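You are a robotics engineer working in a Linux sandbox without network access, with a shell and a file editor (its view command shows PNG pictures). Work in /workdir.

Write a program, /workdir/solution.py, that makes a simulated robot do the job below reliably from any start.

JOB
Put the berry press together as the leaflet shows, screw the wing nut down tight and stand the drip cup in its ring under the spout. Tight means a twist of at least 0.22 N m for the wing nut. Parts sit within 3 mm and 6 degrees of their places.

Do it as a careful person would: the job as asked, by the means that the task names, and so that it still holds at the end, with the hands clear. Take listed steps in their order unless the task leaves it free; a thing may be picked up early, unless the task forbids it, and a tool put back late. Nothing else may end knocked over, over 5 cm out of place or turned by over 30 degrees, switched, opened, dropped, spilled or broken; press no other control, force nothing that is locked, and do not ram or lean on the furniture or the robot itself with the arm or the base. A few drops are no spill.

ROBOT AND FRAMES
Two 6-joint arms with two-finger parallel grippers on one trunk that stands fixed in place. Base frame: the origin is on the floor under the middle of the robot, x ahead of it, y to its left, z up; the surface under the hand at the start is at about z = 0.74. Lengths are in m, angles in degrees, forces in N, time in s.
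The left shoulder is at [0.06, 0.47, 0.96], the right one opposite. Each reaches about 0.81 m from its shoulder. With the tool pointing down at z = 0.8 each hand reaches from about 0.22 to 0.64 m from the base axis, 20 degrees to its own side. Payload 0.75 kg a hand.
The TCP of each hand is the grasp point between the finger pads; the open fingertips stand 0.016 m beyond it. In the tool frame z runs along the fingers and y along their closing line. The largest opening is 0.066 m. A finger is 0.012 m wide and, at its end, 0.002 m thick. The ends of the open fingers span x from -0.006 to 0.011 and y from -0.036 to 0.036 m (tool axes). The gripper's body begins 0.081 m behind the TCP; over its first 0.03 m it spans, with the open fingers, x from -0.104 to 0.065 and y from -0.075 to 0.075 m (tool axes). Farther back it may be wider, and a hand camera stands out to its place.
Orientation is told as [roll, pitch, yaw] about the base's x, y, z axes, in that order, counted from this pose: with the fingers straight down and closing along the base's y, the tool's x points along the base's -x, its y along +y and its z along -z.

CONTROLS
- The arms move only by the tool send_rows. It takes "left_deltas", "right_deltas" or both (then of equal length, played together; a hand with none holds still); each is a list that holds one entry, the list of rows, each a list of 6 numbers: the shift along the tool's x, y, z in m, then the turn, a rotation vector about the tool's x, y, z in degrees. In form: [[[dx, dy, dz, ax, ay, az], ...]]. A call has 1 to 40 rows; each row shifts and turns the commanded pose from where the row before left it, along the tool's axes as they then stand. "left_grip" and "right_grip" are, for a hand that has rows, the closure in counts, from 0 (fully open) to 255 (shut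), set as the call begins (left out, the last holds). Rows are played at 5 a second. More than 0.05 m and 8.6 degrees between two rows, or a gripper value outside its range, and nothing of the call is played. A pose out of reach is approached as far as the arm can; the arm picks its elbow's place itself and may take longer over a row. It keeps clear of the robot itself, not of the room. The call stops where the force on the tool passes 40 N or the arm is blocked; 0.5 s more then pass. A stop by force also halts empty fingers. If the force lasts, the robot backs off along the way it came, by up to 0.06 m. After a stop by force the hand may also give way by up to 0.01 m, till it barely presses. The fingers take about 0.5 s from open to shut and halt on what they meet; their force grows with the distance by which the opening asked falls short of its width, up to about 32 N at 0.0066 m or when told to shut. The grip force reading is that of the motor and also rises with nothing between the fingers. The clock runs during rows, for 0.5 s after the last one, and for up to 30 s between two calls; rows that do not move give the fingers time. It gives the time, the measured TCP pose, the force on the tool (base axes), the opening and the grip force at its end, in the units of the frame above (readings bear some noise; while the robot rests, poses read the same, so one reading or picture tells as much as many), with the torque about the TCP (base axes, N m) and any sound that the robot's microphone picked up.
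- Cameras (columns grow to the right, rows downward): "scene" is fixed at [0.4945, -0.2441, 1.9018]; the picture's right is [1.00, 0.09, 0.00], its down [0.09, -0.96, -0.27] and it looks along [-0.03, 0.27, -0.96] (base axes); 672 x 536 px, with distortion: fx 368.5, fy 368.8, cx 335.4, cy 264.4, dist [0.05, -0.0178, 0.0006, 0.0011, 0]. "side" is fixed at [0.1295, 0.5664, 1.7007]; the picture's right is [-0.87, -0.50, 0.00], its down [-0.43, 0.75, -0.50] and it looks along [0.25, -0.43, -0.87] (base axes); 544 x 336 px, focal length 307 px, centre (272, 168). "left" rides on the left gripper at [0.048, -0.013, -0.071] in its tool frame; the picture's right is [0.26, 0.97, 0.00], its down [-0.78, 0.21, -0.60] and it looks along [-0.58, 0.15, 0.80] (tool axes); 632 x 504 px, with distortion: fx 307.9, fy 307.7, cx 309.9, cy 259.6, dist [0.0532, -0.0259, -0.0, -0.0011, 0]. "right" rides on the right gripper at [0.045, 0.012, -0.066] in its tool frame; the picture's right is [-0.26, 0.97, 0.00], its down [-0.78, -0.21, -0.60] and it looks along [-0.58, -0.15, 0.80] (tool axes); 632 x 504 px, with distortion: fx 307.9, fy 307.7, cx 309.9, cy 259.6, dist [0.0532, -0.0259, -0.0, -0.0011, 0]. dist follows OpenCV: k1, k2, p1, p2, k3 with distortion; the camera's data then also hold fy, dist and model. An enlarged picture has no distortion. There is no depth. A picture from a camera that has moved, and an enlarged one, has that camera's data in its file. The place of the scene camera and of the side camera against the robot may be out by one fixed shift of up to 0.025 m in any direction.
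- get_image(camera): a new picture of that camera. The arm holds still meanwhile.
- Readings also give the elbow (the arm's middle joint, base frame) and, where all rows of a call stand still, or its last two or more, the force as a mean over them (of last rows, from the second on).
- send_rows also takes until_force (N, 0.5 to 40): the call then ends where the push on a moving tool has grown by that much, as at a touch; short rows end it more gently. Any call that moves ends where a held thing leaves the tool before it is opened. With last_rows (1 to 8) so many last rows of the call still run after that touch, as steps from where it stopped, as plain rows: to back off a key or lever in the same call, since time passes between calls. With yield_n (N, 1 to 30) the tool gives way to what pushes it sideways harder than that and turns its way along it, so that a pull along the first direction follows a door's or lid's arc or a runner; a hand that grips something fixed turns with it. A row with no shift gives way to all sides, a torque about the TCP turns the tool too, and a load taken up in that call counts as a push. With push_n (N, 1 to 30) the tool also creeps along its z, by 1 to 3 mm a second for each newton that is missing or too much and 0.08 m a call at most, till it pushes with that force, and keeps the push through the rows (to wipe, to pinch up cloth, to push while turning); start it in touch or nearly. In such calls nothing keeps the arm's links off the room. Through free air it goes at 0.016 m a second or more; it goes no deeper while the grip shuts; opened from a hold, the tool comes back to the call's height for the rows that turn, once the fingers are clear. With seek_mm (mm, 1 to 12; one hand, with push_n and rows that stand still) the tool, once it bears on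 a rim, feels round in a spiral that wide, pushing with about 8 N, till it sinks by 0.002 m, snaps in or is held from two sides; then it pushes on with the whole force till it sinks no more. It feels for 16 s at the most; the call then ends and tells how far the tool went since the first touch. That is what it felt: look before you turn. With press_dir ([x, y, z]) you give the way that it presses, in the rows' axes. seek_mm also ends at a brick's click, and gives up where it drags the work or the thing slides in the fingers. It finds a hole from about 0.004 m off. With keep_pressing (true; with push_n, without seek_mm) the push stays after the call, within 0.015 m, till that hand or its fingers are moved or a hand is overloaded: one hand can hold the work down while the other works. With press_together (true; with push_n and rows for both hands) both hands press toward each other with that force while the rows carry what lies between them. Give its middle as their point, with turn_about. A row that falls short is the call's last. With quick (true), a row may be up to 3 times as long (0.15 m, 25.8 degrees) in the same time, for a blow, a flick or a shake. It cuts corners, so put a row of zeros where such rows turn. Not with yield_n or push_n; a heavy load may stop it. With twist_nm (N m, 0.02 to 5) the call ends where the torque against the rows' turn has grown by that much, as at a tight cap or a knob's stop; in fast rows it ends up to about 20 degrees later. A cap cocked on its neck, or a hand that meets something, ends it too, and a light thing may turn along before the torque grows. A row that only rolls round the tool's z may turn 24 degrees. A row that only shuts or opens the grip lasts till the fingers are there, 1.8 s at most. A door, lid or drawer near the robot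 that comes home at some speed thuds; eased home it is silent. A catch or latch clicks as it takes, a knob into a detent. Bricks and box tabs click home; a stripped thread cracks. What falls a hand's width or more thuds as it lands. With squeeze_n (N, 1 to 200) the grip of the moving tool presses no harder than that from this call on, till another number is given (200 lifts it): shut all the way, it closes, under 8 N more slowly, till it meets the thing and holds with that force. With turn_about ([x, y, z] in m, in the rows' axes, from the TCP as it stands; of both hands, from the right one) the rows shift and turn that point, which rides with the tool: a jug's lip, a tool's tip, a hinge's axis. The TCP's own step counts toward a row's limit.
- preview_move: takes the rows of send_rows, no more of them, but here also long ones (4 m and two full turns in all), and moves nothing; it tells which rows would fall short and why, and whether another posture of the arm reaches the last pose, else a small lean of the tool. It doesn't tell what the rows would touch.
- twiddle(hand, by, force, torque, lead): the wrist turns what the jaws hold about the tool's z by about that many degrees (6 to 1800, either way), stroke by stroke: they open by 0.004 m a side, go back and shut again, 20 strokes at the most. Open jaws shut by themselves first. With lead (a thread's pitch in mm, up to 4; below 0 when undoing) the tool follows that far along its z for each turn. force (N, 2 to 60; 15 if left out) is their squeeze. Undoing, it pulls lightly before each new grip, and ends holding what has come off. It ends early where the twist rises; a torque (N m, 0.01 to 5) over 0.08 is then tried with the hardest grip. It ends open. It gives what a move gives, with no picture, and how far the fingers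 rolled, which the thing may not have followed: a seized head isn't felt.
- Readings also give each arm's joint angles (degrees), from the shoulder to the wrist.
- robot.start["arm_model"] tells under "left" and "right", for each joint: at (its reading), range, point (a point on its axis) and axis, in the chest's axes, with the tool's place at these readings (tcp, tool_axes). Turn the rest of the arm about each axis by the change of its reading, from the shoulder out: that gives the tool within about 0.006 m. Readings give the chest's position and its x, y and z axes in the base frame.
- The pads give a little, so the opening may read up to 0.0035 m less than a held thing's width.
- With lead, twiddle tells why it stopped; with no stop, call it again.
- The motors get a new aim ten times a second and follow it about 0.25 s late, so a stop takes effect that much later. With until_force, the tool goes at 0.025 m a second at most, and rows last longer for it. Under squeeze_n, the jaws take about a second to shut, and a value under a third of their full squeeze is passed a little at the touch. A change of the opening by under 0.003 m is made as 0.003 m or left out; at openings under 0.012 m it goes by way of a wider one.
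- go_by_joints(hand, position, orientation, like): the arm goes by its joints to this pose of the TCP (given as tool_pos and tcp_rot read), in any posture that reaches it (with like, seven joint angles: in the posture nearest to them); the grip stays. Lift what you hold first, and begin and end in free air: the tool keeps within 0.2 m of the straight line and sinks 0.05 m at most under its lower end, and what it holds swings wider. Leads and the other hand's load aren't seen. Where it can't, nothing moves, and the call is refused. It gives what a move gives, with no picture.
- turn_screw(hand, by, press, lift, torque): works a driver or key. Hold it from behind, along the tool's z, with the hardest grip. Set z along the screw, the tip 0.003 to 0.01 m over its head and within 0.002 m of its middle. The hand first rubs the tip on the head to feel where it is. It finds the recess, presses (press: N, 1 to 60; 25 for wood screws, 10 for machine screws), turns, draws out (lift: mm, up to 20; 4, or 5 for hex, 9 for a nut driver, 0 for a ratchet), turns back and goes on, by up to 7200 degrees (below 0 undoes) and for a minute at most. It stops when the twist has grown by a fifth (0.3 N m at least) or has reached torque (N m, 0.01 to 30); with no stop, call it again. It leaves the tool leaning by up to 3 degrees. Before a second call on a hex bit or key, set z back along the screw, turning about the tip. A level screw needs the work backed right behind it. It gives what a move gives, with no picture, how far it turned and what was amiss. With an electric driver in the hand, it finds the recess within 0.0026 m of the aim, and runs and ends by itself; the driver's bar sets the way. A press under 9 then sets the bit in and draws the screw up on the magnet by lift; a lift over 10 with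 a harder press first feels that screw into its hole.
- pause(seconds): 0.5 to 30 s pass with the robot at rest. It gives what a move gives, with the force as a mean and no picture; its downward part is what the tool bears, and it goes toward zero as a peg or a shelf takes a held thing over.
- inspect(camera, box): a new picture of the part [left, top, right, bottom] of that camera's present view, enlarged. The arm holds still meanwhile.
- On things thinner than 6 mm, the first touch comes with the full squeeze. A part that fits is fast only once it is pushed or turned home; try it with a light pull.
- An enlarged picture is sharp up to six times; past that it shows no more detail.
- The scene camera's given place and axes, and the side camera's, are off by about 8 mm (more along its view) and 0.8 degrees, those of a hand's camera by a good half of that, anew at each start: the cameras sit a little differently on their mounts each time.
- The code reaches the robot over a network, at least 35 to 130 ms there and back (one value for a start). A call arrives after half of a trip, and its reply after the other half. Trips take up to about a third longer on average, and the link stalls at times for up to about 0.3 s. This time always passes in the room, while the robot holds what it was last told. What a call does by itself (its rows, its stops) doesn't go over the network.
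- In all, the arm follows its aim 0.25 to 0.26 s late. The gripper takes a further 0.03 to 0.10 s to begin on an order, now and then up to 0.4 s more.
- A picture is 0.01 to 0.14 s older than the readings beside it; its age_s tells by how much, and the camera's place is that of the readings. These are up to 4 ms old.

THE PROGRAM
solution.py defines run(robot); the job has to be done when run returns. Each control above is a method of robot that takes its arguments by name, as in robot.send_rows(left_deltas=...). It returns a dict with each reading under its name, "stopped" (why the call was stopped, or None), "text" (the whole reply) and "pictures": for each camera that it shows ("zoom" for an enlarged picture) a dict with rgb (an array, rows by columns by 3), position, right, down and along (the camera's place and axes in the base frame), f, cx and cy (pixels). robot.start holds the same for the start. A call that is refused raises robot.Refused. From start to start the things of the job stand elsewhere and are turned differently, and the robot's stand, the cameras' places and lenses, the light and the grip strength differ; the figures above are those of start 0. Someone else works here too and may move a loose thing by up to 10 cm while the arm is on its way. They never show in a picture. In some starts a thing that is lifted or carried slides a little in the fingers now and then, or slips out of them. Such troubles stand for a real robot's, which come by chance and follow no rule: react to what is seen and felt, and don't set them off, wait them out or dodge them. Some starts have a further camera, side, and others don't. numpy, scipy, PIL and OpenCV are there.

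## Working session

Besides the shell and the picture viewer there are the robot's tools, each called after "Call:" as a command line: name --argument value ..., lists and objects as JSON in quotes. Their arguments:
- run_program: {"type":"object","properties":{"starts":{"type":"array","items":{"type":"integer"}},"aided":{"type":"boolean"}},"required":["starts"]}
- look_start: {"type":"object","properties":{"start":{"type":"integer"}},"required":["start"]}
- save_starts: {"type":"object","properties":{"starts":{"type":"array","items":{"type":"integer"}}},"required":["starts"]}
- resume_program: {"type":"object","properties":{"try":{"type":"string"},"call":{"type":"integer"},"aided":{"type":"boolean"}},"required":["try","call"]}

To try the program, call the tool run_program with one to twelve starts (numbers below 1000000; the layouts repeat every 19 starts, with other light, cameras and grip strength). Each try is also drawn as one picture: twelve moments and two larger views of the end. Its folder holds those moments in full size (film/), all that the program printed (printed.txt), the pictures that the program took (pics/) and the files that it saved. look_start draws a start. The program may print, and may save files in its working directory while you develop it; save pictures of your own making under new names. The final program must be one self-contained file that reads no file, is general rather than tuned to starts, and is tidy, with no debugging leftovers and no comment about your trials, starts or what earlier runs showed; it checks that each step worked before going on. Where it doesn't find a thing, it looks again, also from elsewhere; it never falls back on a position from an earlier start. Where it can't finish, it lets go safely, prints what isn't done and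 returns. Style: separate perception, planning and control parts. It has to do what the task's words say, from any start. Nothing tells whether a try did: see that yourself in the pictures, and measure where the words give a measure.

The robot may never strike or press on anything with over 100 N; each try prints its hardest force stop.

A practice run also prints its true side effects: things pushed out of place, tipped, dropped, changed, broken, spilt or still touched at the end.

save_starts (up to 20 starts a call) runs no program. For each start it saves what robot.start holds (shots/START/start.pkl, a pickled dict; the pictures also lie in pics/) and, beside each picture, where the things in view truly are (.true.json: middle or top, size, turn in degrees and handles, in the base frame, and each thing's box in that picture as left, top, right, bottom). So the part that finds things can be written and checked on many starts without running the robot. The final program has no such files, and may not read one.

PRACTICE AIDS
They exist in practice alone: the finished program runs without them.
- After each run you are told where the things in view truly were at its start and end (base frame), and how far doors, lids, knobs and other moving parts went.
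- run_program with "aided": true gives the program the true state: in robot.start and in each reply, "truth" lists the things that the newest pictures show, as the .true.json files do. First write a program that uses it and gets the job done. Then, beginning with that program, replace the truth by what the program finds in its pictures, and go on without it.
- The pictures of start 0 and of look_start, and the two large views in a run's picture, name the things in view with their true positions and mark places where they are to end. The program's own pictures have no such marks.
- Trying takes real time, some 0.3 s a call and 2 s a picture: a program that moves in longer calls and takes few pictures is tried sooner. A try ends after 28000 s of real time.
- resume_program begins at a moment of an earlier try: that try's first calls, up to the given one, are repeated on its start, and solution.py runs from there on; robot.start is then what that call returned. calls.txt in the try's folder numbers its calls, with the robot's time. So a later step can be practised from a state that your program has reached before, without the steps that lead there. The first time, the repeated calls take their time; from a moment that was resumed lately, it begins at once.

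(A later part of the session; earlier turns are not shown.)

```bash
cd /workdir && ls src dev && wc -l src/*.py && cat src/00_head.py src/10_geometry.py src/15_kinematics.py
```

```text
dev:
__pycache__
a.png
armfit.py
armfit0.py
armfit2.py
armobs.pkl
b.png
baseD.pkl
baseD2.pkl
basefit.py
build.py
bundle.py
colors.py
core.py
dimfit.py
e_cal.py
e_mosaic.py
e_parts.py
e_step.py
exp.py
fingerfit.py
fits.pkl
grid.py
kin.py
lag.py
lag2.py
lib0.py
m0.png
m1.png
m2.png
m3.png
m4.png
mont.py
mos.py
mos0.pkl
mos1.pkl
mos2.pkl
mos3.pkl
mos4.pkl
mos5.pkl
mos6.pkl
mos7.pkl
mos8.pkl
mos9.pkl
partfit.py
reach.py
rect.py
stavefit.py
tt.py
viz.py

src:
00_head.py
10_geometry.py
15_kinematics.py
20_models.py
30_vision.py
35_calibration.py
50_arm.py
   27 src/00_head.py
  263 src/10_geometry.py
   68 src/15_kinematics.py
  116 src/20_models.py
  291 src/30_vision.py
   46 src/35_calibration.py
  137 src/50_arm.py
  948 total
"""Assembles the berry press with two arms.

The program has four parts: geometry and part models, perception (model fitting in the
pictures), planning (grasps, reach, clearance, regrasps) and control (arm motion and the
steps of the leaflet). Lengths are in metres, angles in radians unless a name says degrees.
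"""
import functools
import itertools
import math

import cv2
import numpy as np
from scipy.linalg import block_diag
from scipy.spatial import ConvexHull
from scipy.spatial.transform import Rotation

cv2.setNumThreads(1)

MM = 0.001
DEG = math.pi / 180
X, Y, Z = np.eye(3)
TABLE_Z = 0.74
HANDS = ("left", "right")


class Trouble(Exception):
    """A step did not work out; the caller looks again and retries or gives up."""
# ======================================================================================
# Geometry
# ======================================================================================

def unit(v):
    v = np.asarray(v, float)
    return v / (np.linalg.norm(v, axis=-1, keepdims=True) + 1e-12)


def turn(vector):
    """Rotation matrix of a rotation vector."""
    return cv2.Rodrigues(np.asarray(vector, float))[0]


def turn_vector(R):
    return Rotation.from_matrix(R).as_rotvec()


def turn_between(a, b):
    """The least rotation that takes direction a to direction b."""
    a, b = unit(a), unit(b)
    axis = np.cross(a, b)
    if np.linalg.norm(axis) < 1e-9:
        axis = np.cross(a, X if abs(a[0]) < 0.9 else Y)
    return turn(unit(axis) * angle_between(a, b))


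def angle_between(a, b):
    return math.acos(np.clip(unit(a) @ unit(b), -1, 1))


def wrap(angle, period=2 * math.pi):
    return (angle + period / 2) % period - period / 2


def frame(position=(0, 0, 0), R=None):
    T = np.eye(4)
    T[:3, 3] = position
    if R is not None:
        T[:3, :3] = R
    return T


def upright(position, yaw=0.0):
    return frame(position, turn(Z * yaw))


def heading(T):
    return math.atan2(T[1, 0], T[0, 0])


def inverse(T):
    return frame(-T[:3, :3].T @ T[:3, 3], T[:3, :3].T)


def apply(T, points):
    return np.asarray(points) @ T[:3, :3].T + T[:3, 3]


def shifted(T, vector):
    return frame(T[:3, 3] + vector, T[:3, :3])


def moved(T, step):
    """T shifted by step[:3] and turned about its own origin by step[3:] (outer axes)."""
    return frame(T[:3, 3] + step[:3], turn(step[3:]) @ T[:3, :3])


def step_between(A, B):
    """The step that moves A onto B."""
    return np.r_[B[:3, 3] - A[:3, 3], turn_vector(B[:3, :3] @ A[:3, :3].T)]


def turned_about(T, point, vector):
    R = turn(vector)
    return frame(point + R @ (T[:3, 3] - point), R @ T[:3, :3])


def spread(shift, tilt, axes=None):
    """Covariance of a step with these standard deviations along and about the given axes."""
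    sigma = np.r_[np.broadcast_to(shift, 3), np.broadcast_to(tilt, 3)]
    A = np.kron(np.eye(2), np.eye(3) if axes is None else axes)
    return A @ np.diag(sigma ** 2) @ A.T


def lever(offset):
    """Matrix that takes a body's step about one point to its step about a point offset from it."""
    A = np.eye(6)
    A[:3, 3:] = np.cross(np.eye(3), offset).T
    return A


def spread_about(T, point, cov):
    """Covariance of a step of T, given that of a step of the same body about another point."""
    A = lever(T[:3, 3] - point)
    return A @ cov @ A.T


def between(A, B, stride=5 * MM):
    """Poses on the straight way from A to B, without A."""
    step = step_between(A, B)
    count = max(1, math.ceil(np.linalg.norm(step[:3]) / stride), math.ceil(np.linalg.norm(step[3:]) * 0.12 / stride))
    return [moved(A, step * (k + 1) / count) for k in range(count)]


class Block:
    """A convex solid, given by its corners."""

    def __init__(self, corners):
        self.corners = np.asarray(corners, float)
        planes = ConvexHull(self.corners).equations
        planes = planes[np.unique(planes.round(5) + 0.0, axis=0, return_index=True)[1]]
        self.normals, self.offsets = planes[:, :3], planes[:, 3]
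        self.middle = (self.corners.min(0) + self.corners.max(0)) / 2
        self.radius = np.linalg.norm(self.corners - self.middle, axis=1).max()

    def distance(self, points):
        return (points @ self.normals.T + self.offsets).max(-1)

    def blocks_view(self, points, eye):
        """Which of the segments from the points to the eye pass through the solid."""
        start = points @ self.normals.T + self.offsets
        rate = self.normals @ eye + self.offsets - start
        t = -start / np.where(np.abs(rate) < 1e-12, 1e-12, rate)
        enter = np.where(rate < 0, t, 0).max(1)
        leave = np.where(rate >= 0, t, 1).min(1)
        return np.maximum(enter, 0) < np.minimum(leave, 1)

    def edges(self, spacing):
        """Rows of point, tangent and the normals of the two faces that meet there."""
        on = np.abs(self.corners @ self.normals.T + self.offsets) < 1e-6
        rows = []
        for i, j in itertools.combinations(range(len(self.normals)), 2):
            ends = self.corners[on[:, i] & on[:, j]]
            if len(ends) < 2:
                continue
            along = unit(np.cross(self.normals[i], self.normals[j]))
            a, b = ends[np.argmin(ends @ along)], ends[np.argmax(ends @ along)]
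            count = int(np.linalg.norm(b - a) / spacing + 0.41)
            rows += [np.r_[a + (b - a) * (k + 0.5) / count, along, self.normals[i], self.normals[j]]
                     for k in range(count)]
        return np.reshape(rows, (-1, 12))

    def outline(self, eye, spacing):
        return np.zeros((0, 12))


class Tube:
    """An upright cylinder, hollow if inner > 0."""

    def __init__(self, inner, outer, low, high, x=0.0, y=0.0):
        self.inner, self.outer, self.low, self.high = inner, outer, low, high
        self.middle = np.array([x, y, (low + high) / 2])
        self.radius = math.hypot(outer, (high - low) / 2)
        angles = np.arange(16) * math.pi / 8
        self.corners = np.array([[x + outer * math.cos(a), y + outer * math.sin(a), z]
                                 for z in (low, high) for a in angles])

    def distance(self, points):
        r = np.hypot(points[..., 0] - self.middle[0], points[..., 1] - self.middle[1])
        side = np.maximum(r - self.outer, self.inner - r) if self.inner else r - self.outer
        end = np.abs(points[..., 2] - self.middle[2]) - (self.high - self.low) / 2
        return np.where((side > 0) & (end > 0), np.hypot(side, end), np.maximum(side, end))

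    def blocks_view(self, points, eye):
        ray = eye - points
        rise = np.where(np.abs(ray[:, 2]) < 1e-12, 1e-12, ray[:, 2])
        t0, t1 = (self.low - points[:, 2]) / rise, (self.high - points[:, 2]) / rise
        enter, leave = np.maximum(np.minimum(t0, t1), 0), np.minimum(np.maximum(t0, t1), 1)
        start, flat = points[:, :2] - self.middle[:2], ray[:, :2]
        nearest = np.clip(-(start * flat).sum(1) / ((flat ** 2).sum(1) + 1e-18), enter, leave)
        r_enter, r_leave, r_least = (np.linalg.norm(start + flat * t[:, None], axis=1)
                                     for t in (enter, leave, nearest))
        return (enter < leave) & (r_least < self.outer) & (np.maximum(r_enter, r_leave) > self.inner)

    def edges(self, spacing):
        rows = []
        for radius, outward in ((self.outer, 1), (self.inner, -1)):
            count = int(2 * math.pi * radius / spacing + 0.41)
            angles = (np.arange(count) + 0.5) * 2 * math.pi / max(count, 1)
            radial = np.c_[np.cos(angles), np.sin(angles), np.zeros(count)]
            for z, up in ((self.high, 1), (self.low, -1)):
                rows.append(np.c_[radial * radius + [*self.middle[:2], z], np.cross(Z, radial),
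                                  np.tile(Z * up, (count, 1)), radial * outward])
        return np.vstack(rows)

    def outline(self, eye, spacing):
        """The two straight lines along which the wall turns away from the eye."""
        to_eye = eye[:2] - self.middle[:2]
        count = int((self.high - self.low) / spacing + 0.41)
        if np.linalg.norm(to_eye) < 1.05 * self.outer or not count:
            return np.zeros((0, 12))
        rows = []
        for side in (-1, 1):
            a = math.atan2(to_eye[1], to_eye[0]) + side * math.acos(self.outer / np.linalg.norm(to_eye))
            radial, front, back = ([math.cos(b), math.sin(b), 0] for b in (a, a - side * 0.6, a + side * 0.6))
            line = np.tile(np.r_[self.middle + np.multiply(radial, self.outer), Z, front, back], (count, 1))
            line[:, 2] = self.low + (np.arange(count) + 0.5) / count * (self.high - self.low)
            rows.append(line)
        return np.vstack(rows)


def box(xs, ys, zs, yaw=0.0):
    """A block between the given bounds (in mm), turned about z."""
    return Block(np.array(list(itertools.product(xs, ys, zs))) * MM @ turn(Z * yaw).T)


def tube(inner, outer, low, high, x=0.0, y=0.0):
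    """A tube with its sizes in mm."""
    return Tube(inner * MM, outer * MM, low * MM, high * MM, x * MM, y * MM)


class Shape:
    """A rigid body made of coloured blocks and tubes, with sample points along its edges.

    groups maps a colour class to its solids; those under None only hide things.
    keep, a function of points in mm, picks the edge points that are worth fitting.
    """

    def __init__(self, groups, spacing=3 * MM, keep=None):
        self.groups, self.spacing, self.keep = groups, spacing, keep
        self.colours = [name for name in groups if name]
        self.solids = [solid for group in groups.values() for solid in group]
        self.corners = np.vstack([solid.corners for solid in self.solids])
        self.middle = (self.corners.min(0) + self.corners.max(0)) / 2
        self.radius = np.linalg.norm(self.corners - self.middle, axis=1).max()
        self.fixed_edges = self._exposed(lambda solid: solid.edges(spacing))

    def _exposed(self, sample):
        """Sampled edge points that no other solid covers, each with its colour's index."""
        found = [(sample(solid), k) for k, name in enumerate(self.colours) for solid in self.groups[name]]
        rows = np.vstack([np.zeros((0, 13))] + [np.c_[part, np.full(len(part), k)] for part, k in found])
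        if self.keep is not None:
            rows = rows[self.keep(rows[:, :3] / MM)]
        if not len(rows):
            return rows
        faces = rows[:, 6:9], rows[:, 9:12]
        probes = [rows[:, :3] + 0.4 * MM * a - 0.1 * MM * unit(b - a * (a * b).sum(1)[:, None])
                  for a, b in (faces, faces[::-1])]
        return rows[self.distance(np.array(probes)).min(0) > 0]

    def distance(self, points):
        return np.min([solid.distance(points) for solid in self.solids], axis=0)

    def edges(self, eye):
        return np.vstack([self.fixed_edges, self._exposed(lambda solid: solid.outline(eye, self.spacing))])

    def blocks_view(self, points, eye):
        hidden = np.zeros(len(points), bool)
        ray = eye - points
        length = (ray ** 2).sum(1)
        for solid in (self.solids if passes_near(points, ray, length, self).any() else ()):
            near = ~hidden & passes_near(points, ray, length, solid)
            if near.any():
                hidden[near] = solid.blocks_view(points[near], eye)
        return hidden


def passes_near(points, ray, length, body):
    """Which segments cross the sphere round a solid or shape."""
    offset = body.middle - points
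    t = np.clip((offset * ray).sum(1) / length, 0, 1)
    return ((offset - ray * t[:, None]) ** 2).sum(1) < body.radius ** 2
TOOL_DOWN = np.diag([-1.0, 1.0, -1.0])
JOINT_READINGS = [0, 1, 3, 4, 5, 6]


def tool_frame(position, degrees):
    return frame(position, Rotation.from_euler("xyz", degrees, degrees=True).as_matrix() @ TOOL_DOWN)


class Kinematics:
    """Closed-form kinematics of one arm, measured from the robot's arm model.

    All joint angles are counted so that both arms have the same formulas.
    """

    def __init__(self, model, chest):
        points, axes = np.array(model["point"]), np.array(model["axis"])
        side = np.sign(axes[0, 2])
        self.signs = np.array([side, 1, 1, side, 1, side])
        self.shoulder = points[1] + np.round(chest, 3)
        upper, lower = points[3] - points[1], points[5] - points[3]
        self.upper, self.lower = np.linalg.norm(upper), np.linalg.norm(lower)
        self.hand = np.linalg.norm(np.array(model["tcp"]) - points[5])
        self.bend = self.joints(model["at"])[2] - angle_between(upper, lower)
        limits = np.sort(np.array(model["range"])[JOINT_READINGS] * self.signs[:, None], axis=1) * DEG
        self.low, self.high = limits[:, 0].copy(), limits[:, 1].copy()
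        self.low[2], self.low[4] = self.bend + 8 * DEG, 8 * DEG

    def joints(self, reading):
        return np.array(reading, float)[JOINT_READINGS] * self.signs * DEG

    def chain(self, q):
        """Tool pose, with a point on each joint's axis and the axes."""
        R = turn(Z * q[0])
        elbow = self.shoulder + R @ [math.sin(q[1] + self.bend), 0, math.cos(q[1] + self.bend)] * self.upper
        forearm = R @ turn(Y * (q[1] + q[2]))
        wrist = elbow + forearm[:, 2] * self.lower
        rolled = forearm @ turn(Z * q[3])
        tool = rolled @ turn(Y * q[4]) @ turn(Z * q[5])
        points = np.array([self.shoulder, self.shoulder, elbow, wrist, wrist, wrist])
        axes = np.array([Z, R[:, 1], R[:, 1], forearm[:, 2], rolled[:, 1], tool[:, 2]])
        return frame(wrist + tool[:, 2] * self.hand, tool), points, axes

    def forward(self, q):
        return self.chain(q)[0]

    def jacobian(self, q):
        T, points, axes = self.chain(q)
        return np.c_[np.cross(axes, T[:3, 3] - points), axes].T

    def solve(self, T):
        """Joint angles (elbow up) for one pose or a stack; nan where the wrist is out of reach."""
        offset = T[..., :3, 3] - T[..., :3, 2] * self.hand - self.shoulder
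        swing = np.arctan2(offset[..., 1], offset[..., 0])
        out, span = np.hypot(offset[..., 0], offset[..., 1]), np.linalg.norm(offset, axis=-1)
        cosine = (span ** 2 - self.upper ** 2 - self.lower ** 2) / (2 * self.upper * self.lower)
        fold = np.arccos(np.where(np.abs(cosine) <= 1, cosine, np.nan))
        lean = np.arctan2(out, offset[..., 2]) - np.arctan2(self.lower * np.sin(fold),
                                                             self.upper + self.lower * np.cos(fold))
        cs, ss, cp, sp = np.cos(swing), np.sin(swing), np.cos(lean + fold), np.sin(lean + fold)
        forearm = np.stack([np.stack([cs * cp, ss * cp, -sp], -1), np.stack([-ss, cs, 0 * cs], -1),
                            np.stack([cs * sp, ss * sp, cp], -1)], -2)
        W = forearm @ T[..., :3, :3]
        return np.stack([swing, lean - self.bend, fold + self.bend, np.arctan2(W[..., 1, 2], W[..., 0, 2]),
                         np.arccos(np.clip(W[..., 2, 2], -1, 1)), np.arctan2(W[..., 2, 1], -W[..., 2, 0])], -1)

    def margin(self, q):
        """Least distance of any joint from its limit; -1 for a pose out of reach."""
        return np.nan_to_num(np.minimum(q - self.low, self.high - q).min(-1), nan=-1.0)
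```

```bash
cd /workdir && cat src/20_models.py src/30_vision.py
```

```text
# ======================================================================================
# Models of the press, its parts and the gripper (sizes in mm, as the cameras see them)
# ======================================================================================

# The press frame lies on the table under the spindle, with x toward the spout.
POCKET_RADIUS, POCKET_TOP, DISH_FLOOR = 54.5 * MM, 90 * MM, 76 * MM
SPINDLE_TOP, RING_X, BOARD_TOP = 205 * MM, 132 * MM, 19 * MM


def press_shape():
    red = [tube(84.9, 88.8, 79, 93.6), tube(0, 86, 72, 76),
           box((87, 110.3), (11, 14), (72.5, 87.2)), box((87, 110.3), (-14, -11), (72.5, 87.2))]
    for k in range(8):
        red += [box(xs, ys, (76, 90), k * math.pi / 4)
                for xs, ys in (((43.9, 47.8), (-19.5, 19.5)), ((61.2, 65.1), (-19.5, 19.5)),
                               ((47.8, 61.2), (15.6, 19.5)), ((47.8, 61.2), (-19.5, -15.6)))]
    steel = [tube(0, 8.4, 120, 205), tube(27, 32, 19, 23.8, 132)]

    def keep(p):
        at_spout = (p[:, 0] > 80) & (p[:, 0] < 89) & (np.abs(p[:, 1]) < 16)
        return ~at_spout & (np.abs(p[:, 2] - 120) > 1) & (np.abs(p[:, 2] - 72) > 0.2)

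    return Shape({"red": red, "steel": steel, "wood": [box((-95.3, 178), (-103.4, 103.4), (0, 19))],
                  None: [tube(0, 8.4, 76, 121)]}, 4 * MM, keep)


PRESS = press_shape()
PRESS_BULK = Shape({None: [box((-95, 178), (-103, 103), (0, 19)), tube(0, 66, 19, 70), tube(0, 89, 68, 76),
                           tube(84, 89, 70, 94), tube(44, 68, 70, 90), box((85, 111), (-14, 14), (70, 88)),
                           tube(0, 8, 70, 205), tube(27, 32, 19, 24, 132)]})


def stave_shape():
    tongue = [(x * a, y * b, z) for a, b, z in ((3, 16, 61), (3, 16, 76), (1, 14, 78))
              for x in (-1, 1) for y in (-1, 1)]
    return Shape({"wood": [box((-7, 7), (-16, 16), (0, 62)), Block(np.array(tongue) * MM)]}, 2 * MM)


def barred(colour, ring, xs, half_width, zs):
    """A ring with two opposite bars along x."""
    bars = [box(np.multiply(xs, side), (-half_width, half_width), zs) for side in (-1, 1)]
    return Shape({colour: [ring] + bars}, 2.5 * MM)


class Kind:
    """A sort of part. Its frame lies in the middle of its foot, with z up as it is built in.

    pinches lists where the finger pads may take it: (point in mm, closing direction in
    degrees or None for any, width in mm, extra cost). fold is its symmetry about z, 0 if round.
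    """

    def __init__(self, name, count, fold, shape, pinches):
        self.name, self.count, self.fold, self.shape, self.pinches = name, count, fold, shape, pinches
        self.height = shape.corners[:, 2].max()
        self.radius = np.hypot(*shape.corners[:, :2].T).max()
        self.colour = shape.colours[0]
        self.points = np.vstack([shape.corners] + [solid.edges(9 * MM)[:, :3] for solid in shape.solids])


SIEVE = Kind("sieve disc", 1, 0, Shape({"steel": [tube(0, 42, 2.9, 3), tube(7.6, 13, 2.95, 22)]}, 2.5 * MM),
             [((0, 0, 15), None, 26, 0)])
STAVE = Kind("stave", 8, 2, stave_shape(),
             [((0, 0, 72), 0, 6, 0), ((0, 0, 53), 0, 14, 0.6), ((0, 0, 50), 90, 32, 1.2), ((0, 0, 30), 90, 32, 1.6)])
HOOP = Kind("hoop", 1, 2, barred("steel", tube(60.3, 64.5, 0, 13.5), (63, 87.3), 6, (1, 12.5)),
            [((77, 0, 8), 90, 12, 0), ((-77, 0, 8), 90, 12, 0)])
PLATE = Kind("press plate", 1, 0, Shape({"wood": [tube(0, 44, 0, 14), tube(8, 17, 13, 60)]}, 2.5 * MM),
             [((0, 0, 50), None, 34, 0)])
SPACER = Kind("spacer block", 2, 0, Shape({"brown": [tube(8.3, 25, 0, 10.5)]}, 2 * MM), [((0, 0, 8.5), None, 50, 0)])
WASHER = Kind("thrust washer", 1, 0, Shape({"brass": [tube(8.3, 18, 0, 8)]}, 2 * MM), [((0, 0, 7), None, 36, 0)])
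NUT = Kind("wing nut", 1, 2, barred("black", tube(8, 16, 0, 24), (14, 46), 5.2, (8.2, 22.4)),
           [((0, 0, 15), 90, 32, 0)])
CUP = Kind("drip cup", 1, 0, Shape({"pale": [tube(23.4, 27, 0, 33.5), tube(0, 24, 0, 3)]}, 2.5 * MM),
           [((0, 0, 24), None, 54, 0)])
KINDS = (SIEVE, STAVE, HOOP, PLATE, SPACER, WASHER, NUT, CUP)

# The gripper, in the tool frame. PAD is the middle of the patch that holds a part.
PAD = np.array([3.5, 0, 9]) * MM
FULL_OPENING = 66 * MM


def finger_blocks(opening, side):
    """The wedge at the end of a finger and the thick part behind it."""
    def block(*levels):
        return Block(np.array([(x, side * (opening / MM / 2 + y), z) for xs, ys, z in levels
                               for x in xs for y in ys]) * MM)
    knee = ((-19.9, 18.9), (5.1, 24.5), -36)
    return block(((-1.2, 8.5), (0, 1.7), 16), knee), block(knee, ((-27, 29), (6, 26.5), -44), ((-27, 29), (7, 26.5), -74))


@functools.lru_cache(maxsize=64)
def fingers(opening_mm):
    """Both fingers at an opening, for finding them in a picture and for what they hide."""
    wedges, stems = zip(*(finger_blocks(opening_mm * MM, side) for side in (-1, 1)))
    return Shape({"black": list(wedges), None: list(stems)}, 1.5 * MM, lambda p: p[:, 2] > -22)


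@functools.lru_cache(maxsize=256)
def hand_balls(opening_mm):
    """Balls that stand for the whole hand in clearance checks: middles and radii."""
    def lattice(xs, ys, zs, radius):
        return [(*point, radius) for point in itertools.product(xs, ys, zs)]

    balls = []
    for z in (16, 12, 7, 1, -6, -14, -23, -33, -44, -56, -68):
        x0, x1, y0, y1 = (np.interp(-z, (-16, 36, 46, 74), values) for values in
                          ((-1.2, -19.9, -27, -27), (8.5, 18.9, 28, 28), (0, 5.1, 6, 7), (1.7, 24.5, 26, 26)))
        radius = (16 - z) * 0.05
        ys = np.linspace(y0 + radius / 2, y1 - radius / 2, 2 if z > -10 else 3) + opening_mm / 2
        balls += lattice(np.linspace(x0 + radius / 2, x1 - radius / 2, 3 if z > -10 else 5), [*ys, *-ys], [z], radius)
    balls += lattice((-11, 11), np.linspace(-66, 66, 10), (-88,), 18)
    balls += lattice((-22, 22), (-12, 12), (-100, -122), 20)
    balls += lattice((34, 53), (-12, 12), (-82,), 17)
    balls += lattice((-58, -78, -98), (-12, 12), (-122,), 26)
    balls += lattice((0,), (0,), (-150, -175, -200), 42)
    balls = np.array(balls) * MM
    return balls[:, :3], balls[:, 3]
# ======================================================================================
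# Perception: pictures and model fitting
# ======================================================================================

# Colour classes after white balance: ranges of log(R/G), log(G/B) and of the brightness
# relative to the table top.
COLOURS = {
    "red": ((0.60, 3.0), (-0.6, 0.7), (0.02, 1.2)),
    "wood": ((0.21, 0.55), (0.33, 0.95), (0.22, 2.0)),
    "tray": ((0.10, 0.23), (0.17, 0.36), (0.30, 1.1)),
    "brown": ((0.24, 0.75), (0.02, 0.36), (0.10, 0.9)),
    "brass": ((0.12, 0.70), (0.90, 4.0), (0.15, 2.0)),
    "pale": ((-0.08, 0.09), (-0.08, 0.20), (0.40, 3.0)),
    "steel": ((-0.10, 0.40), (-0.10, 0.35), (0.20, 3.0)),
    "black": ((-0.12, 0.14), (-0.12, 0.16), (0.0, 0.46)),
}
ORIENTATIONS = 8


def white_point(rgb):
    """Colour of the grey table top in a picture."""
    pixels = rgb[::3, ::3].reshape(-1, 3).astype(float) + 1
    tint, level = np.diff(np.log(pixels), axis=1), pixels.mean(1)
    middle, lit = np.zeros(2), level > 0.42 * np.percentile(level, 97)
    for width in (0.2, 0.12, 0.07, 0.05):
        grey = lit & (np.abs(tint - middle).max(1) < width)
        if grey.sum() < 50:
            return np.full(3, np.percentile(level, 75))
        middle = np.median(tint[grey], axis=0)
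    colour = np.exp(np.r_[0, np.cumsum(middle)])
    return colour / colour.mean() * np.percentile(level[grey], 40)


def colour_match(rgb, name):
    """How well white-balanced colours fit a class, from 0 to 1."""
    log = np.log(rgb + 0.03)
    values = (log[..., 0] - log[..., 1], log[..., 1] - log[..., 2], rgb.mean(-1))
    match = 1.0
    for value, (low, high), soft in zip(values, COLOURS[name], (0.05, 0.07, 0.08)):
        match = match * np.clip(np.minimum(value - low, high - value) / soft + 0.5, 0, 1)
    return match


class View:
    """One picture with its camera. T takes the camera's axes to the base frame."""

    def __init__(self, picture, white, T=None):
        self.raw = picture["rgb"]
        self.height, self.width = self.raw.shape[:2]
        self.rgb = cv2.GaussianBlur(self.raw.astype(np.float32) / np.float32(white), (0, 0), 0.7)
        self.focal = np.array([picture["f"], picture.get("fy", picture["f"])], float)
        self.centre = np.array([picture["cx"], picture["cy"]], float) - 0.5
        self.dist = np.array(picture.get("dist", np.zeros(5)), float)
        self.T = camera_frame(picture) if T is None else T
        self.usable = np.ones((self.height, self.width), bool)
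        self._maps = {}

    @property
    def eye(self):
        return self.T[:3, 3]

    def depth(self, points):
        return (points - self.eye) @ self.T[:3, 2]

    def project(self, points):
        local = (np.asarray(points) - self.eye) @ self.T[:3, :3]
        depth = np.maximum(local[..., 2], 1e-4)
        x, y = local[..., 0] / depth, local[..., 1] / depth
        k1, k2, p1, p2, k3 = self.dist
        r2 = np.minimum(x * x + y * y, 2.2)
        gain = 1 + r2 * (k1 + r2 * (k2 + r2 * k3))
        bent = np.stack([x * gain + 2 * p1 * x * y + p2 * (r2 + 2 * x * x),
                         y * gain + 2 * p2 * x * y + p1 * (r2 + 2 * y * y)], -1)
        return bent * self.focal + self.centre

    def rays(self, pixels):
        flat = (np.reshape(pixels, (-1, 1, 2)) - self.centre) / self.focal
        flat = cv2.undistortPoints(flat, np.eye(3), self.dist)[:, 0]
        return unit(np.c_[flat, np.ones(len(flat))] @ self.T[:3, :3].T)

    def at_height(self, pixels, z):
        rays = self.rays(pixels)
        return self.eye + rays * ((z - self.eye[2]) / np.minimum(rays[:, 2], -1e-3))[:, None]

    def scale(self, point):
        """Pixels per metre at a point."""
        return self.focal[0] / max(self.depth(point), 0.01)

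    def shows(self, pixels, margin=2):
        u, v = np.rint(np.clip(np.moveaxis(pixels, -1, 0), -1e5, 1e5)).astype(int)
        inside = (u >= margin) & (v >= margin) & (u < self.width - margin) & (v < self.height - margin)
        return inside & self.usable[np.clip(v, 0, self.height - 1), np.clip(u, 0, self.width - 1)]

    def sample(self, image, pixels):
        return cv2.remap(image, np.float32(pixels), None, cv2.INTER_LINEAR, borderMode=cv2.BORDER_REPLICATE)

    def colour_map(self, name):
        if name not in self._maps:
            self._maps[name] = colour_match(self.rgb, name).astype(np.float32)
        return self._maps[name]

    def edge_maps(self):
        """For each edge direction, how near each pixel is to such an edge (0 to 1)."""
        if "edges" not in self._maps:
            level = self.rgb.mean(2) + 0.08
            mix = np.float32([[1 / 3, 1 / 3, 1 / 3], [1, -1, 0], [0, 1, -1]])
            channels = self.rgb @ mix.T
            gx, gy = (cv2.Sobel(channels, cv2.CV_32F, i, 1 - i) / (4 * level[..., None]) for i in (1, 0))
            xx, xy, yy = (gx * gx).sum(2), (gx * gy).sum(2), (gy * gy).sum(2)
            size = np.sqrt(np.hypot(xx - yy, 2 * xy))
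            strength = np.clip((size - 0.03) / (size + 0.05), 0, 1) * self.usable
            direction = np.arctan2(2 * xy, xx - yy)
            self._maps["edges"] = np.stack([
                cv2.GaussianBlur(strength * np.maximum(np.cos(direction - k * 2 * math.pi / ORIENTATIONS), 0) ** 2,
                                 (0, 0), 1.0) for k in range(ORIENTATIONS)]).astype(np.float32)
        return self._maps["edges"]


def camera_frame(picture):
    axes = np.array([picture["right"], picture["down"], picture["along"]], float).T
    return frame(picture["position"], Rotation.from_matrix(axes).as_matrix())


class Contour:
    """The edge points of a shape that a view can see, with their normals in the picture.

    A normal points off the shape at an outline and toward the darker face at a crease.
    """

    def __init__(self, view, shape, T, others=(), most=400):
        eye = apply(inverse(T), view.eye)
        rows = shape.edges(eye)
        to_eye = unit(eye - rows[:, :3])
        facing = np.c_[(rows[:, 6:9] * to_eye).sum(1), (rows[:, 9:12] * to_eye).sum(1)]
        light = np.c_[rows[:, 6:9] @ T[2, :3], rows[:, 9:12] @ T[2, :3]]
        crease = facing.min(1) > 0.06
        keep = (facing.max(1) > 0.06) & ~(crease & (np.abs(light[:, 0] - light[:, 1]) < 0.45))
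        keep &= np.abs((rows[:, 3:6] * to_eye).sum(1)) < 0.97
        self.possible = max(keep.sum(), 1)
        world = apply(T, rows[:, :3])
        keep &= (view.depth(world) > 0.01) & view.shows(view.project(world), 4)
        index = np.flatnonzero(keep)
        lifted = apply(T, rows[index, :3] + 0.35 * MM * (rows[index, 6:9] + rows[index, 9:12] + to_eye[index]))
        for solid, place in ((shape, T), *others):
            back = inverse(place)
            clear = ~solid.blocks_view(apply(back, lifted), apply(back, view.eye))
            index, lifted = index[clear], lifted[clear]
        self.seen = len(index)
        if len(index) > most:
            index = index[np.linspace(0, len(index) - 1, most).astype(int)]
        rows, facing, light, self.crease = rows[index], facing[index], light[index], crease[index]
        first = np.where(self.crease, light[:, 0] > light[:, 1], facing[:, 0] > facing[:, 1])
        own = np.where(first[:, None], rows[:, 6:9], rows[:, 9:12])
        other = np.where(first[:, None], rows[:, 9:12], rows[:, 6:9])
        self.on_top = np.where(first, light[:, 0], light[:, 1]) > 0.8
        self.colours = [(name, rows[:, 12] == k) for k, name in enumerate(shape.colours)]
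        self.local, self.points = rows[:, :3], apply(T, rows[:, :3])
        self.pixels = view.project(self.points)
        tangent = unit(view.project(apply(T, self.local + 1e-4 * rows[:, 3:6])) - self.pixels)
        self.normals = np.c_[-tangent[:, 1], tangent[:, 0]]
        off_face = unit(other - own * (own * other).sum(1)[:, None])
        outward = view.project(apply(T, self.local + 1e-4 * off_face)) - self.pixels
        self.normals *= np.where((outward * self.normals).sum(1) < 0, -1, 1)[:, None]

    def __len__(self):
        return len(self.points)

    def jacobian(self, view, origin):
        """Motion of each point along its normal, in pixels, per step of the shape."""
        rate = np.stack([((view.project(self.points + 1e-5 * axis) - self.pixels) * self.normals).sum(1)
                         for axis in np.eye(3)], 1) / 1e-5
        return np.c_[rate, np.cross(self.points - origin, rate)]

    def candidates(self, view, reach):
        """Offsets and weights of the picture's edges along each normal."""
        steps = np.arange(-reach - 4, reach + 5)
        line = self.pixels[:, None] + steps[:, None] * self.normals[:, None]
        across = 1.3 * np.c_[-self.normals[:, 1], self.normals[:, 0]][:, None]
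        rgb = sum(view.sample(view.rgb, line + side * across) for side in (-1, 0, 1)) / 3
        change, mean = rgb[:, 2:] - rgb[:, :-2], (rgb[:, 2:] + rgb[:, :-2]) / 2 + 0.06
        level = mean.mean(2)
        darker = -change.mean(2) / level
        tint = np.linalg.norm(change + darker[..., None] * mean, axis=2) / level
        size = np.hypot(darker, 2.5 * tint)
        before, here, after = size[:, 1:-3], size[:, 2:-2], size[:, 3:-1]
        match = np.zeros(rgb.shape[:2])
        for name, chosen in self.colours:
            match[chosen] = colour_match(rgb[chosen], name)
        inner, outer = np.maximum(match[:, :-6], match[:, 1:-5]), np.maximum(match[:, 5:-1], match[:, 6:])
        wrong_way = np.where(darker[:, 2:-2] < 0, outer, 0) * np.where(self.crease | self.on_top, 0.85, 0.2)[:, None]
        weight = np.clip((here - 0.02) / (here + 0.05), 0, 1) * (0.15 + 0.85 * inner) * (1 - wrong_way)
        weight *= np.where(self.crease[:, None], 0.3 + 0.7 * outer, 1 - 0.3 * outer)
        weight *= (here > before) & (here >= after) & view.shows(line[:, 3:-3])
        offset = steps[3:-3] + 0.5 * (after - before) / np.maximum(2 * here - before - after, 1e-6)
        best = np.argsort(-weight, axis=1)[:, :3 + reach // 4]
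        return np.take_along_axis(offset, best, 1), np.take_along_axis(weight, best, 1)


class Fit:
    """Result of fitting a shape to a picture."""

    def __init__(self, T, cov, quality=0.0, seen=0.0):
        self.T, self.cov, self.quality, self.seen = T, cov, quality, seen

    def sigma(self):
        return np.sqrt(np.diag(self.cov))


def best_step(J, offsets, weights, cov, mean, reach):
    """Random search for the step that puts the most contour points on edges."""
    random = np.random.default_rng(0)
    grid = np.arange(-reach - 1, reach + 2)
    information, middle, width = np.linalg.inv(cov), mean, cov
    best = np.zeros(6)
    for blur in (0.3 * reach, 0.2 * reach, 0.13 * reach, 0.08 * reach):
        table = (weights[..., None] * np.exp(-0.5 * ((grid - offsets[..., None]) / max(blur, 1.0)) ** 2)).max(1)
        table[:, [0, -1]] = 0
        steps = np.vstack([best, middle + random.standard_normal((500, 6)) @ np.linalg.cholesky(width).T])
        cells = np.clip(np.rint(steps @ J.T) + reach + 1, 0, len(grid) - 1).astype(int)
        away = steps - mean
        score = table[np.arange(len(J)), cells].mean(1) - 0.003 * ((away @ information) * away).sum(1)
        elite = steps[np.argsort(-score)[:30]]
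        best, middle, width = elite[0], elite[:10].mean(0), np.cov(elite.T) + 0.01 * cov
    return best


def refine(view, shape, T, cov, others=(), start=None, reach=None):
    """Fits a shape's edges to the picture, given a prior pose T and its covariance."""
    prior, information = T, np.linalg.inv(cov)
    T = T if start is None else start
    fit = Fit(T, cov)
    for stage, widths in enumerate(((2.5, 1.8), (1.8, 1.3, 1.0), (1.0, 0.8, 0.8))):
        contour = Contour(view, shape, T, others, 200 if stage == 0 else 400)
        if len(contour) < 12:
            return Fit(prior, cov)
        J, mean = contour.jacobian(view, T[:3, 3]), step_between(T, prior)
        doubt = np.percentile(np.sqrt(((J @ cov) * J).sum(1)), 80)
        span = int(np.clip(2.5 * doubt if reach is None else reach, 4, 30)) if stage == 0 else 4
        offsets, weights = contour.candidates(view, span)
        step = np.zeros(6)
        if span > 4:
            narrowed = cov * min(1.0, (span / (2.5 * doubt)) ** 2)
            step = best_step(J, offsets, weights, narrowed, mean if start is None else step, span)
        trust = min(1.0, 50 / len(contour)) / 0.5 ** 2
        for width in widths:
            support = weights * np.exp(-0.5 * ((offsets - (J @ step)[:, None]) / width) ** 2)
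            target = np.take_along_axis(offsets, support.argmax(1)[:, None], 1)[:, 0]
            weighted = J.T * (support.max(1) * trust)
            total = weighted @ J + information
            step = np.linalg.solve(total, weighted @ target + information @ mean)
        T = moved(T, step)
        found = (weights * (np.abs(offsets - (J @ step)[:, None]) < 1.2)).max(1)
        fit = Fit(T, np.linalg.inv(total), np.minimum(found / 0.4, 1).mean(), contour.seen / contour.possible)
    return fit


def slide_search(view, shape, poses, radius, others=(), level=True, keep=1):
    """Slides the contour of each pose over the picture; returns the best (score, pose) pairs.

    With level, the shift is taken as horizontal, otherwise as square to the line of sight.
    """
    maps, colour = view.edge_maps(), np.stack([view.colour_map(name) for name in shape.colours])
    results = []
    for T in poses:
        contour = Contour(view, shape, T, others, 70)
        if len(contour) < 12:
            continue
        middle = apply(T, shape.middle)
        reach = min(radius * view.scale(middle), 90)
        line = np.arange(-reach, reach + 1, 2.0)
        shifts = np.stack(np.meshgrid(line, line), -1).reshape(-1, 2)
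        shifts = shifts[np.hypot(*shifts.T) <= reach + 2]
        bins = np.rint(np.arctan2(contour.normals[:, 1], contour.normals[:, 0]) * ORIENTATIONS / math.pi)
        bins = bins.astype(int) % ORIENTATIONS

        def cells(offset):
            u, v = np.rint(shifts[:, None] + contour.pixels + offset * contour.normals).astype(int).T
            return np.clip(v.T, 0, view.height - 1), np.clip(u.T, 0, view.width - 1)

        kinds = np.argmax([chosen for _, chosen in contour.colours], axis=0)
        inside, outside = colour[(kinds, *cells(-2.0))], colour[(kinds, *cells(3.0))]
        edge = maps[(bins, *cells(0.0))] * (0.2 + 0.8 * inside)
        score = (edge + 0.25 * inside * np.where(contour.crease, outside, 1 - outside)).mean(1)
        best = np.argmax(score - 0.03 * (shifts ** 2).sum(1) / (reach + 2) ** 2)
        pixel = view.project(middle) + shifts[best]
        if level:
            place = view.at_height(pixel, middle[2])[0]
        else:
            place = view.eye + view.rays(pixel)[0] * np.linalg.norm(middle - view.eye)
        results.append((score[best], shifted(T, place - middle)))
    return sorted(results, key=lambda pair: -pair[0])[:keep]
```

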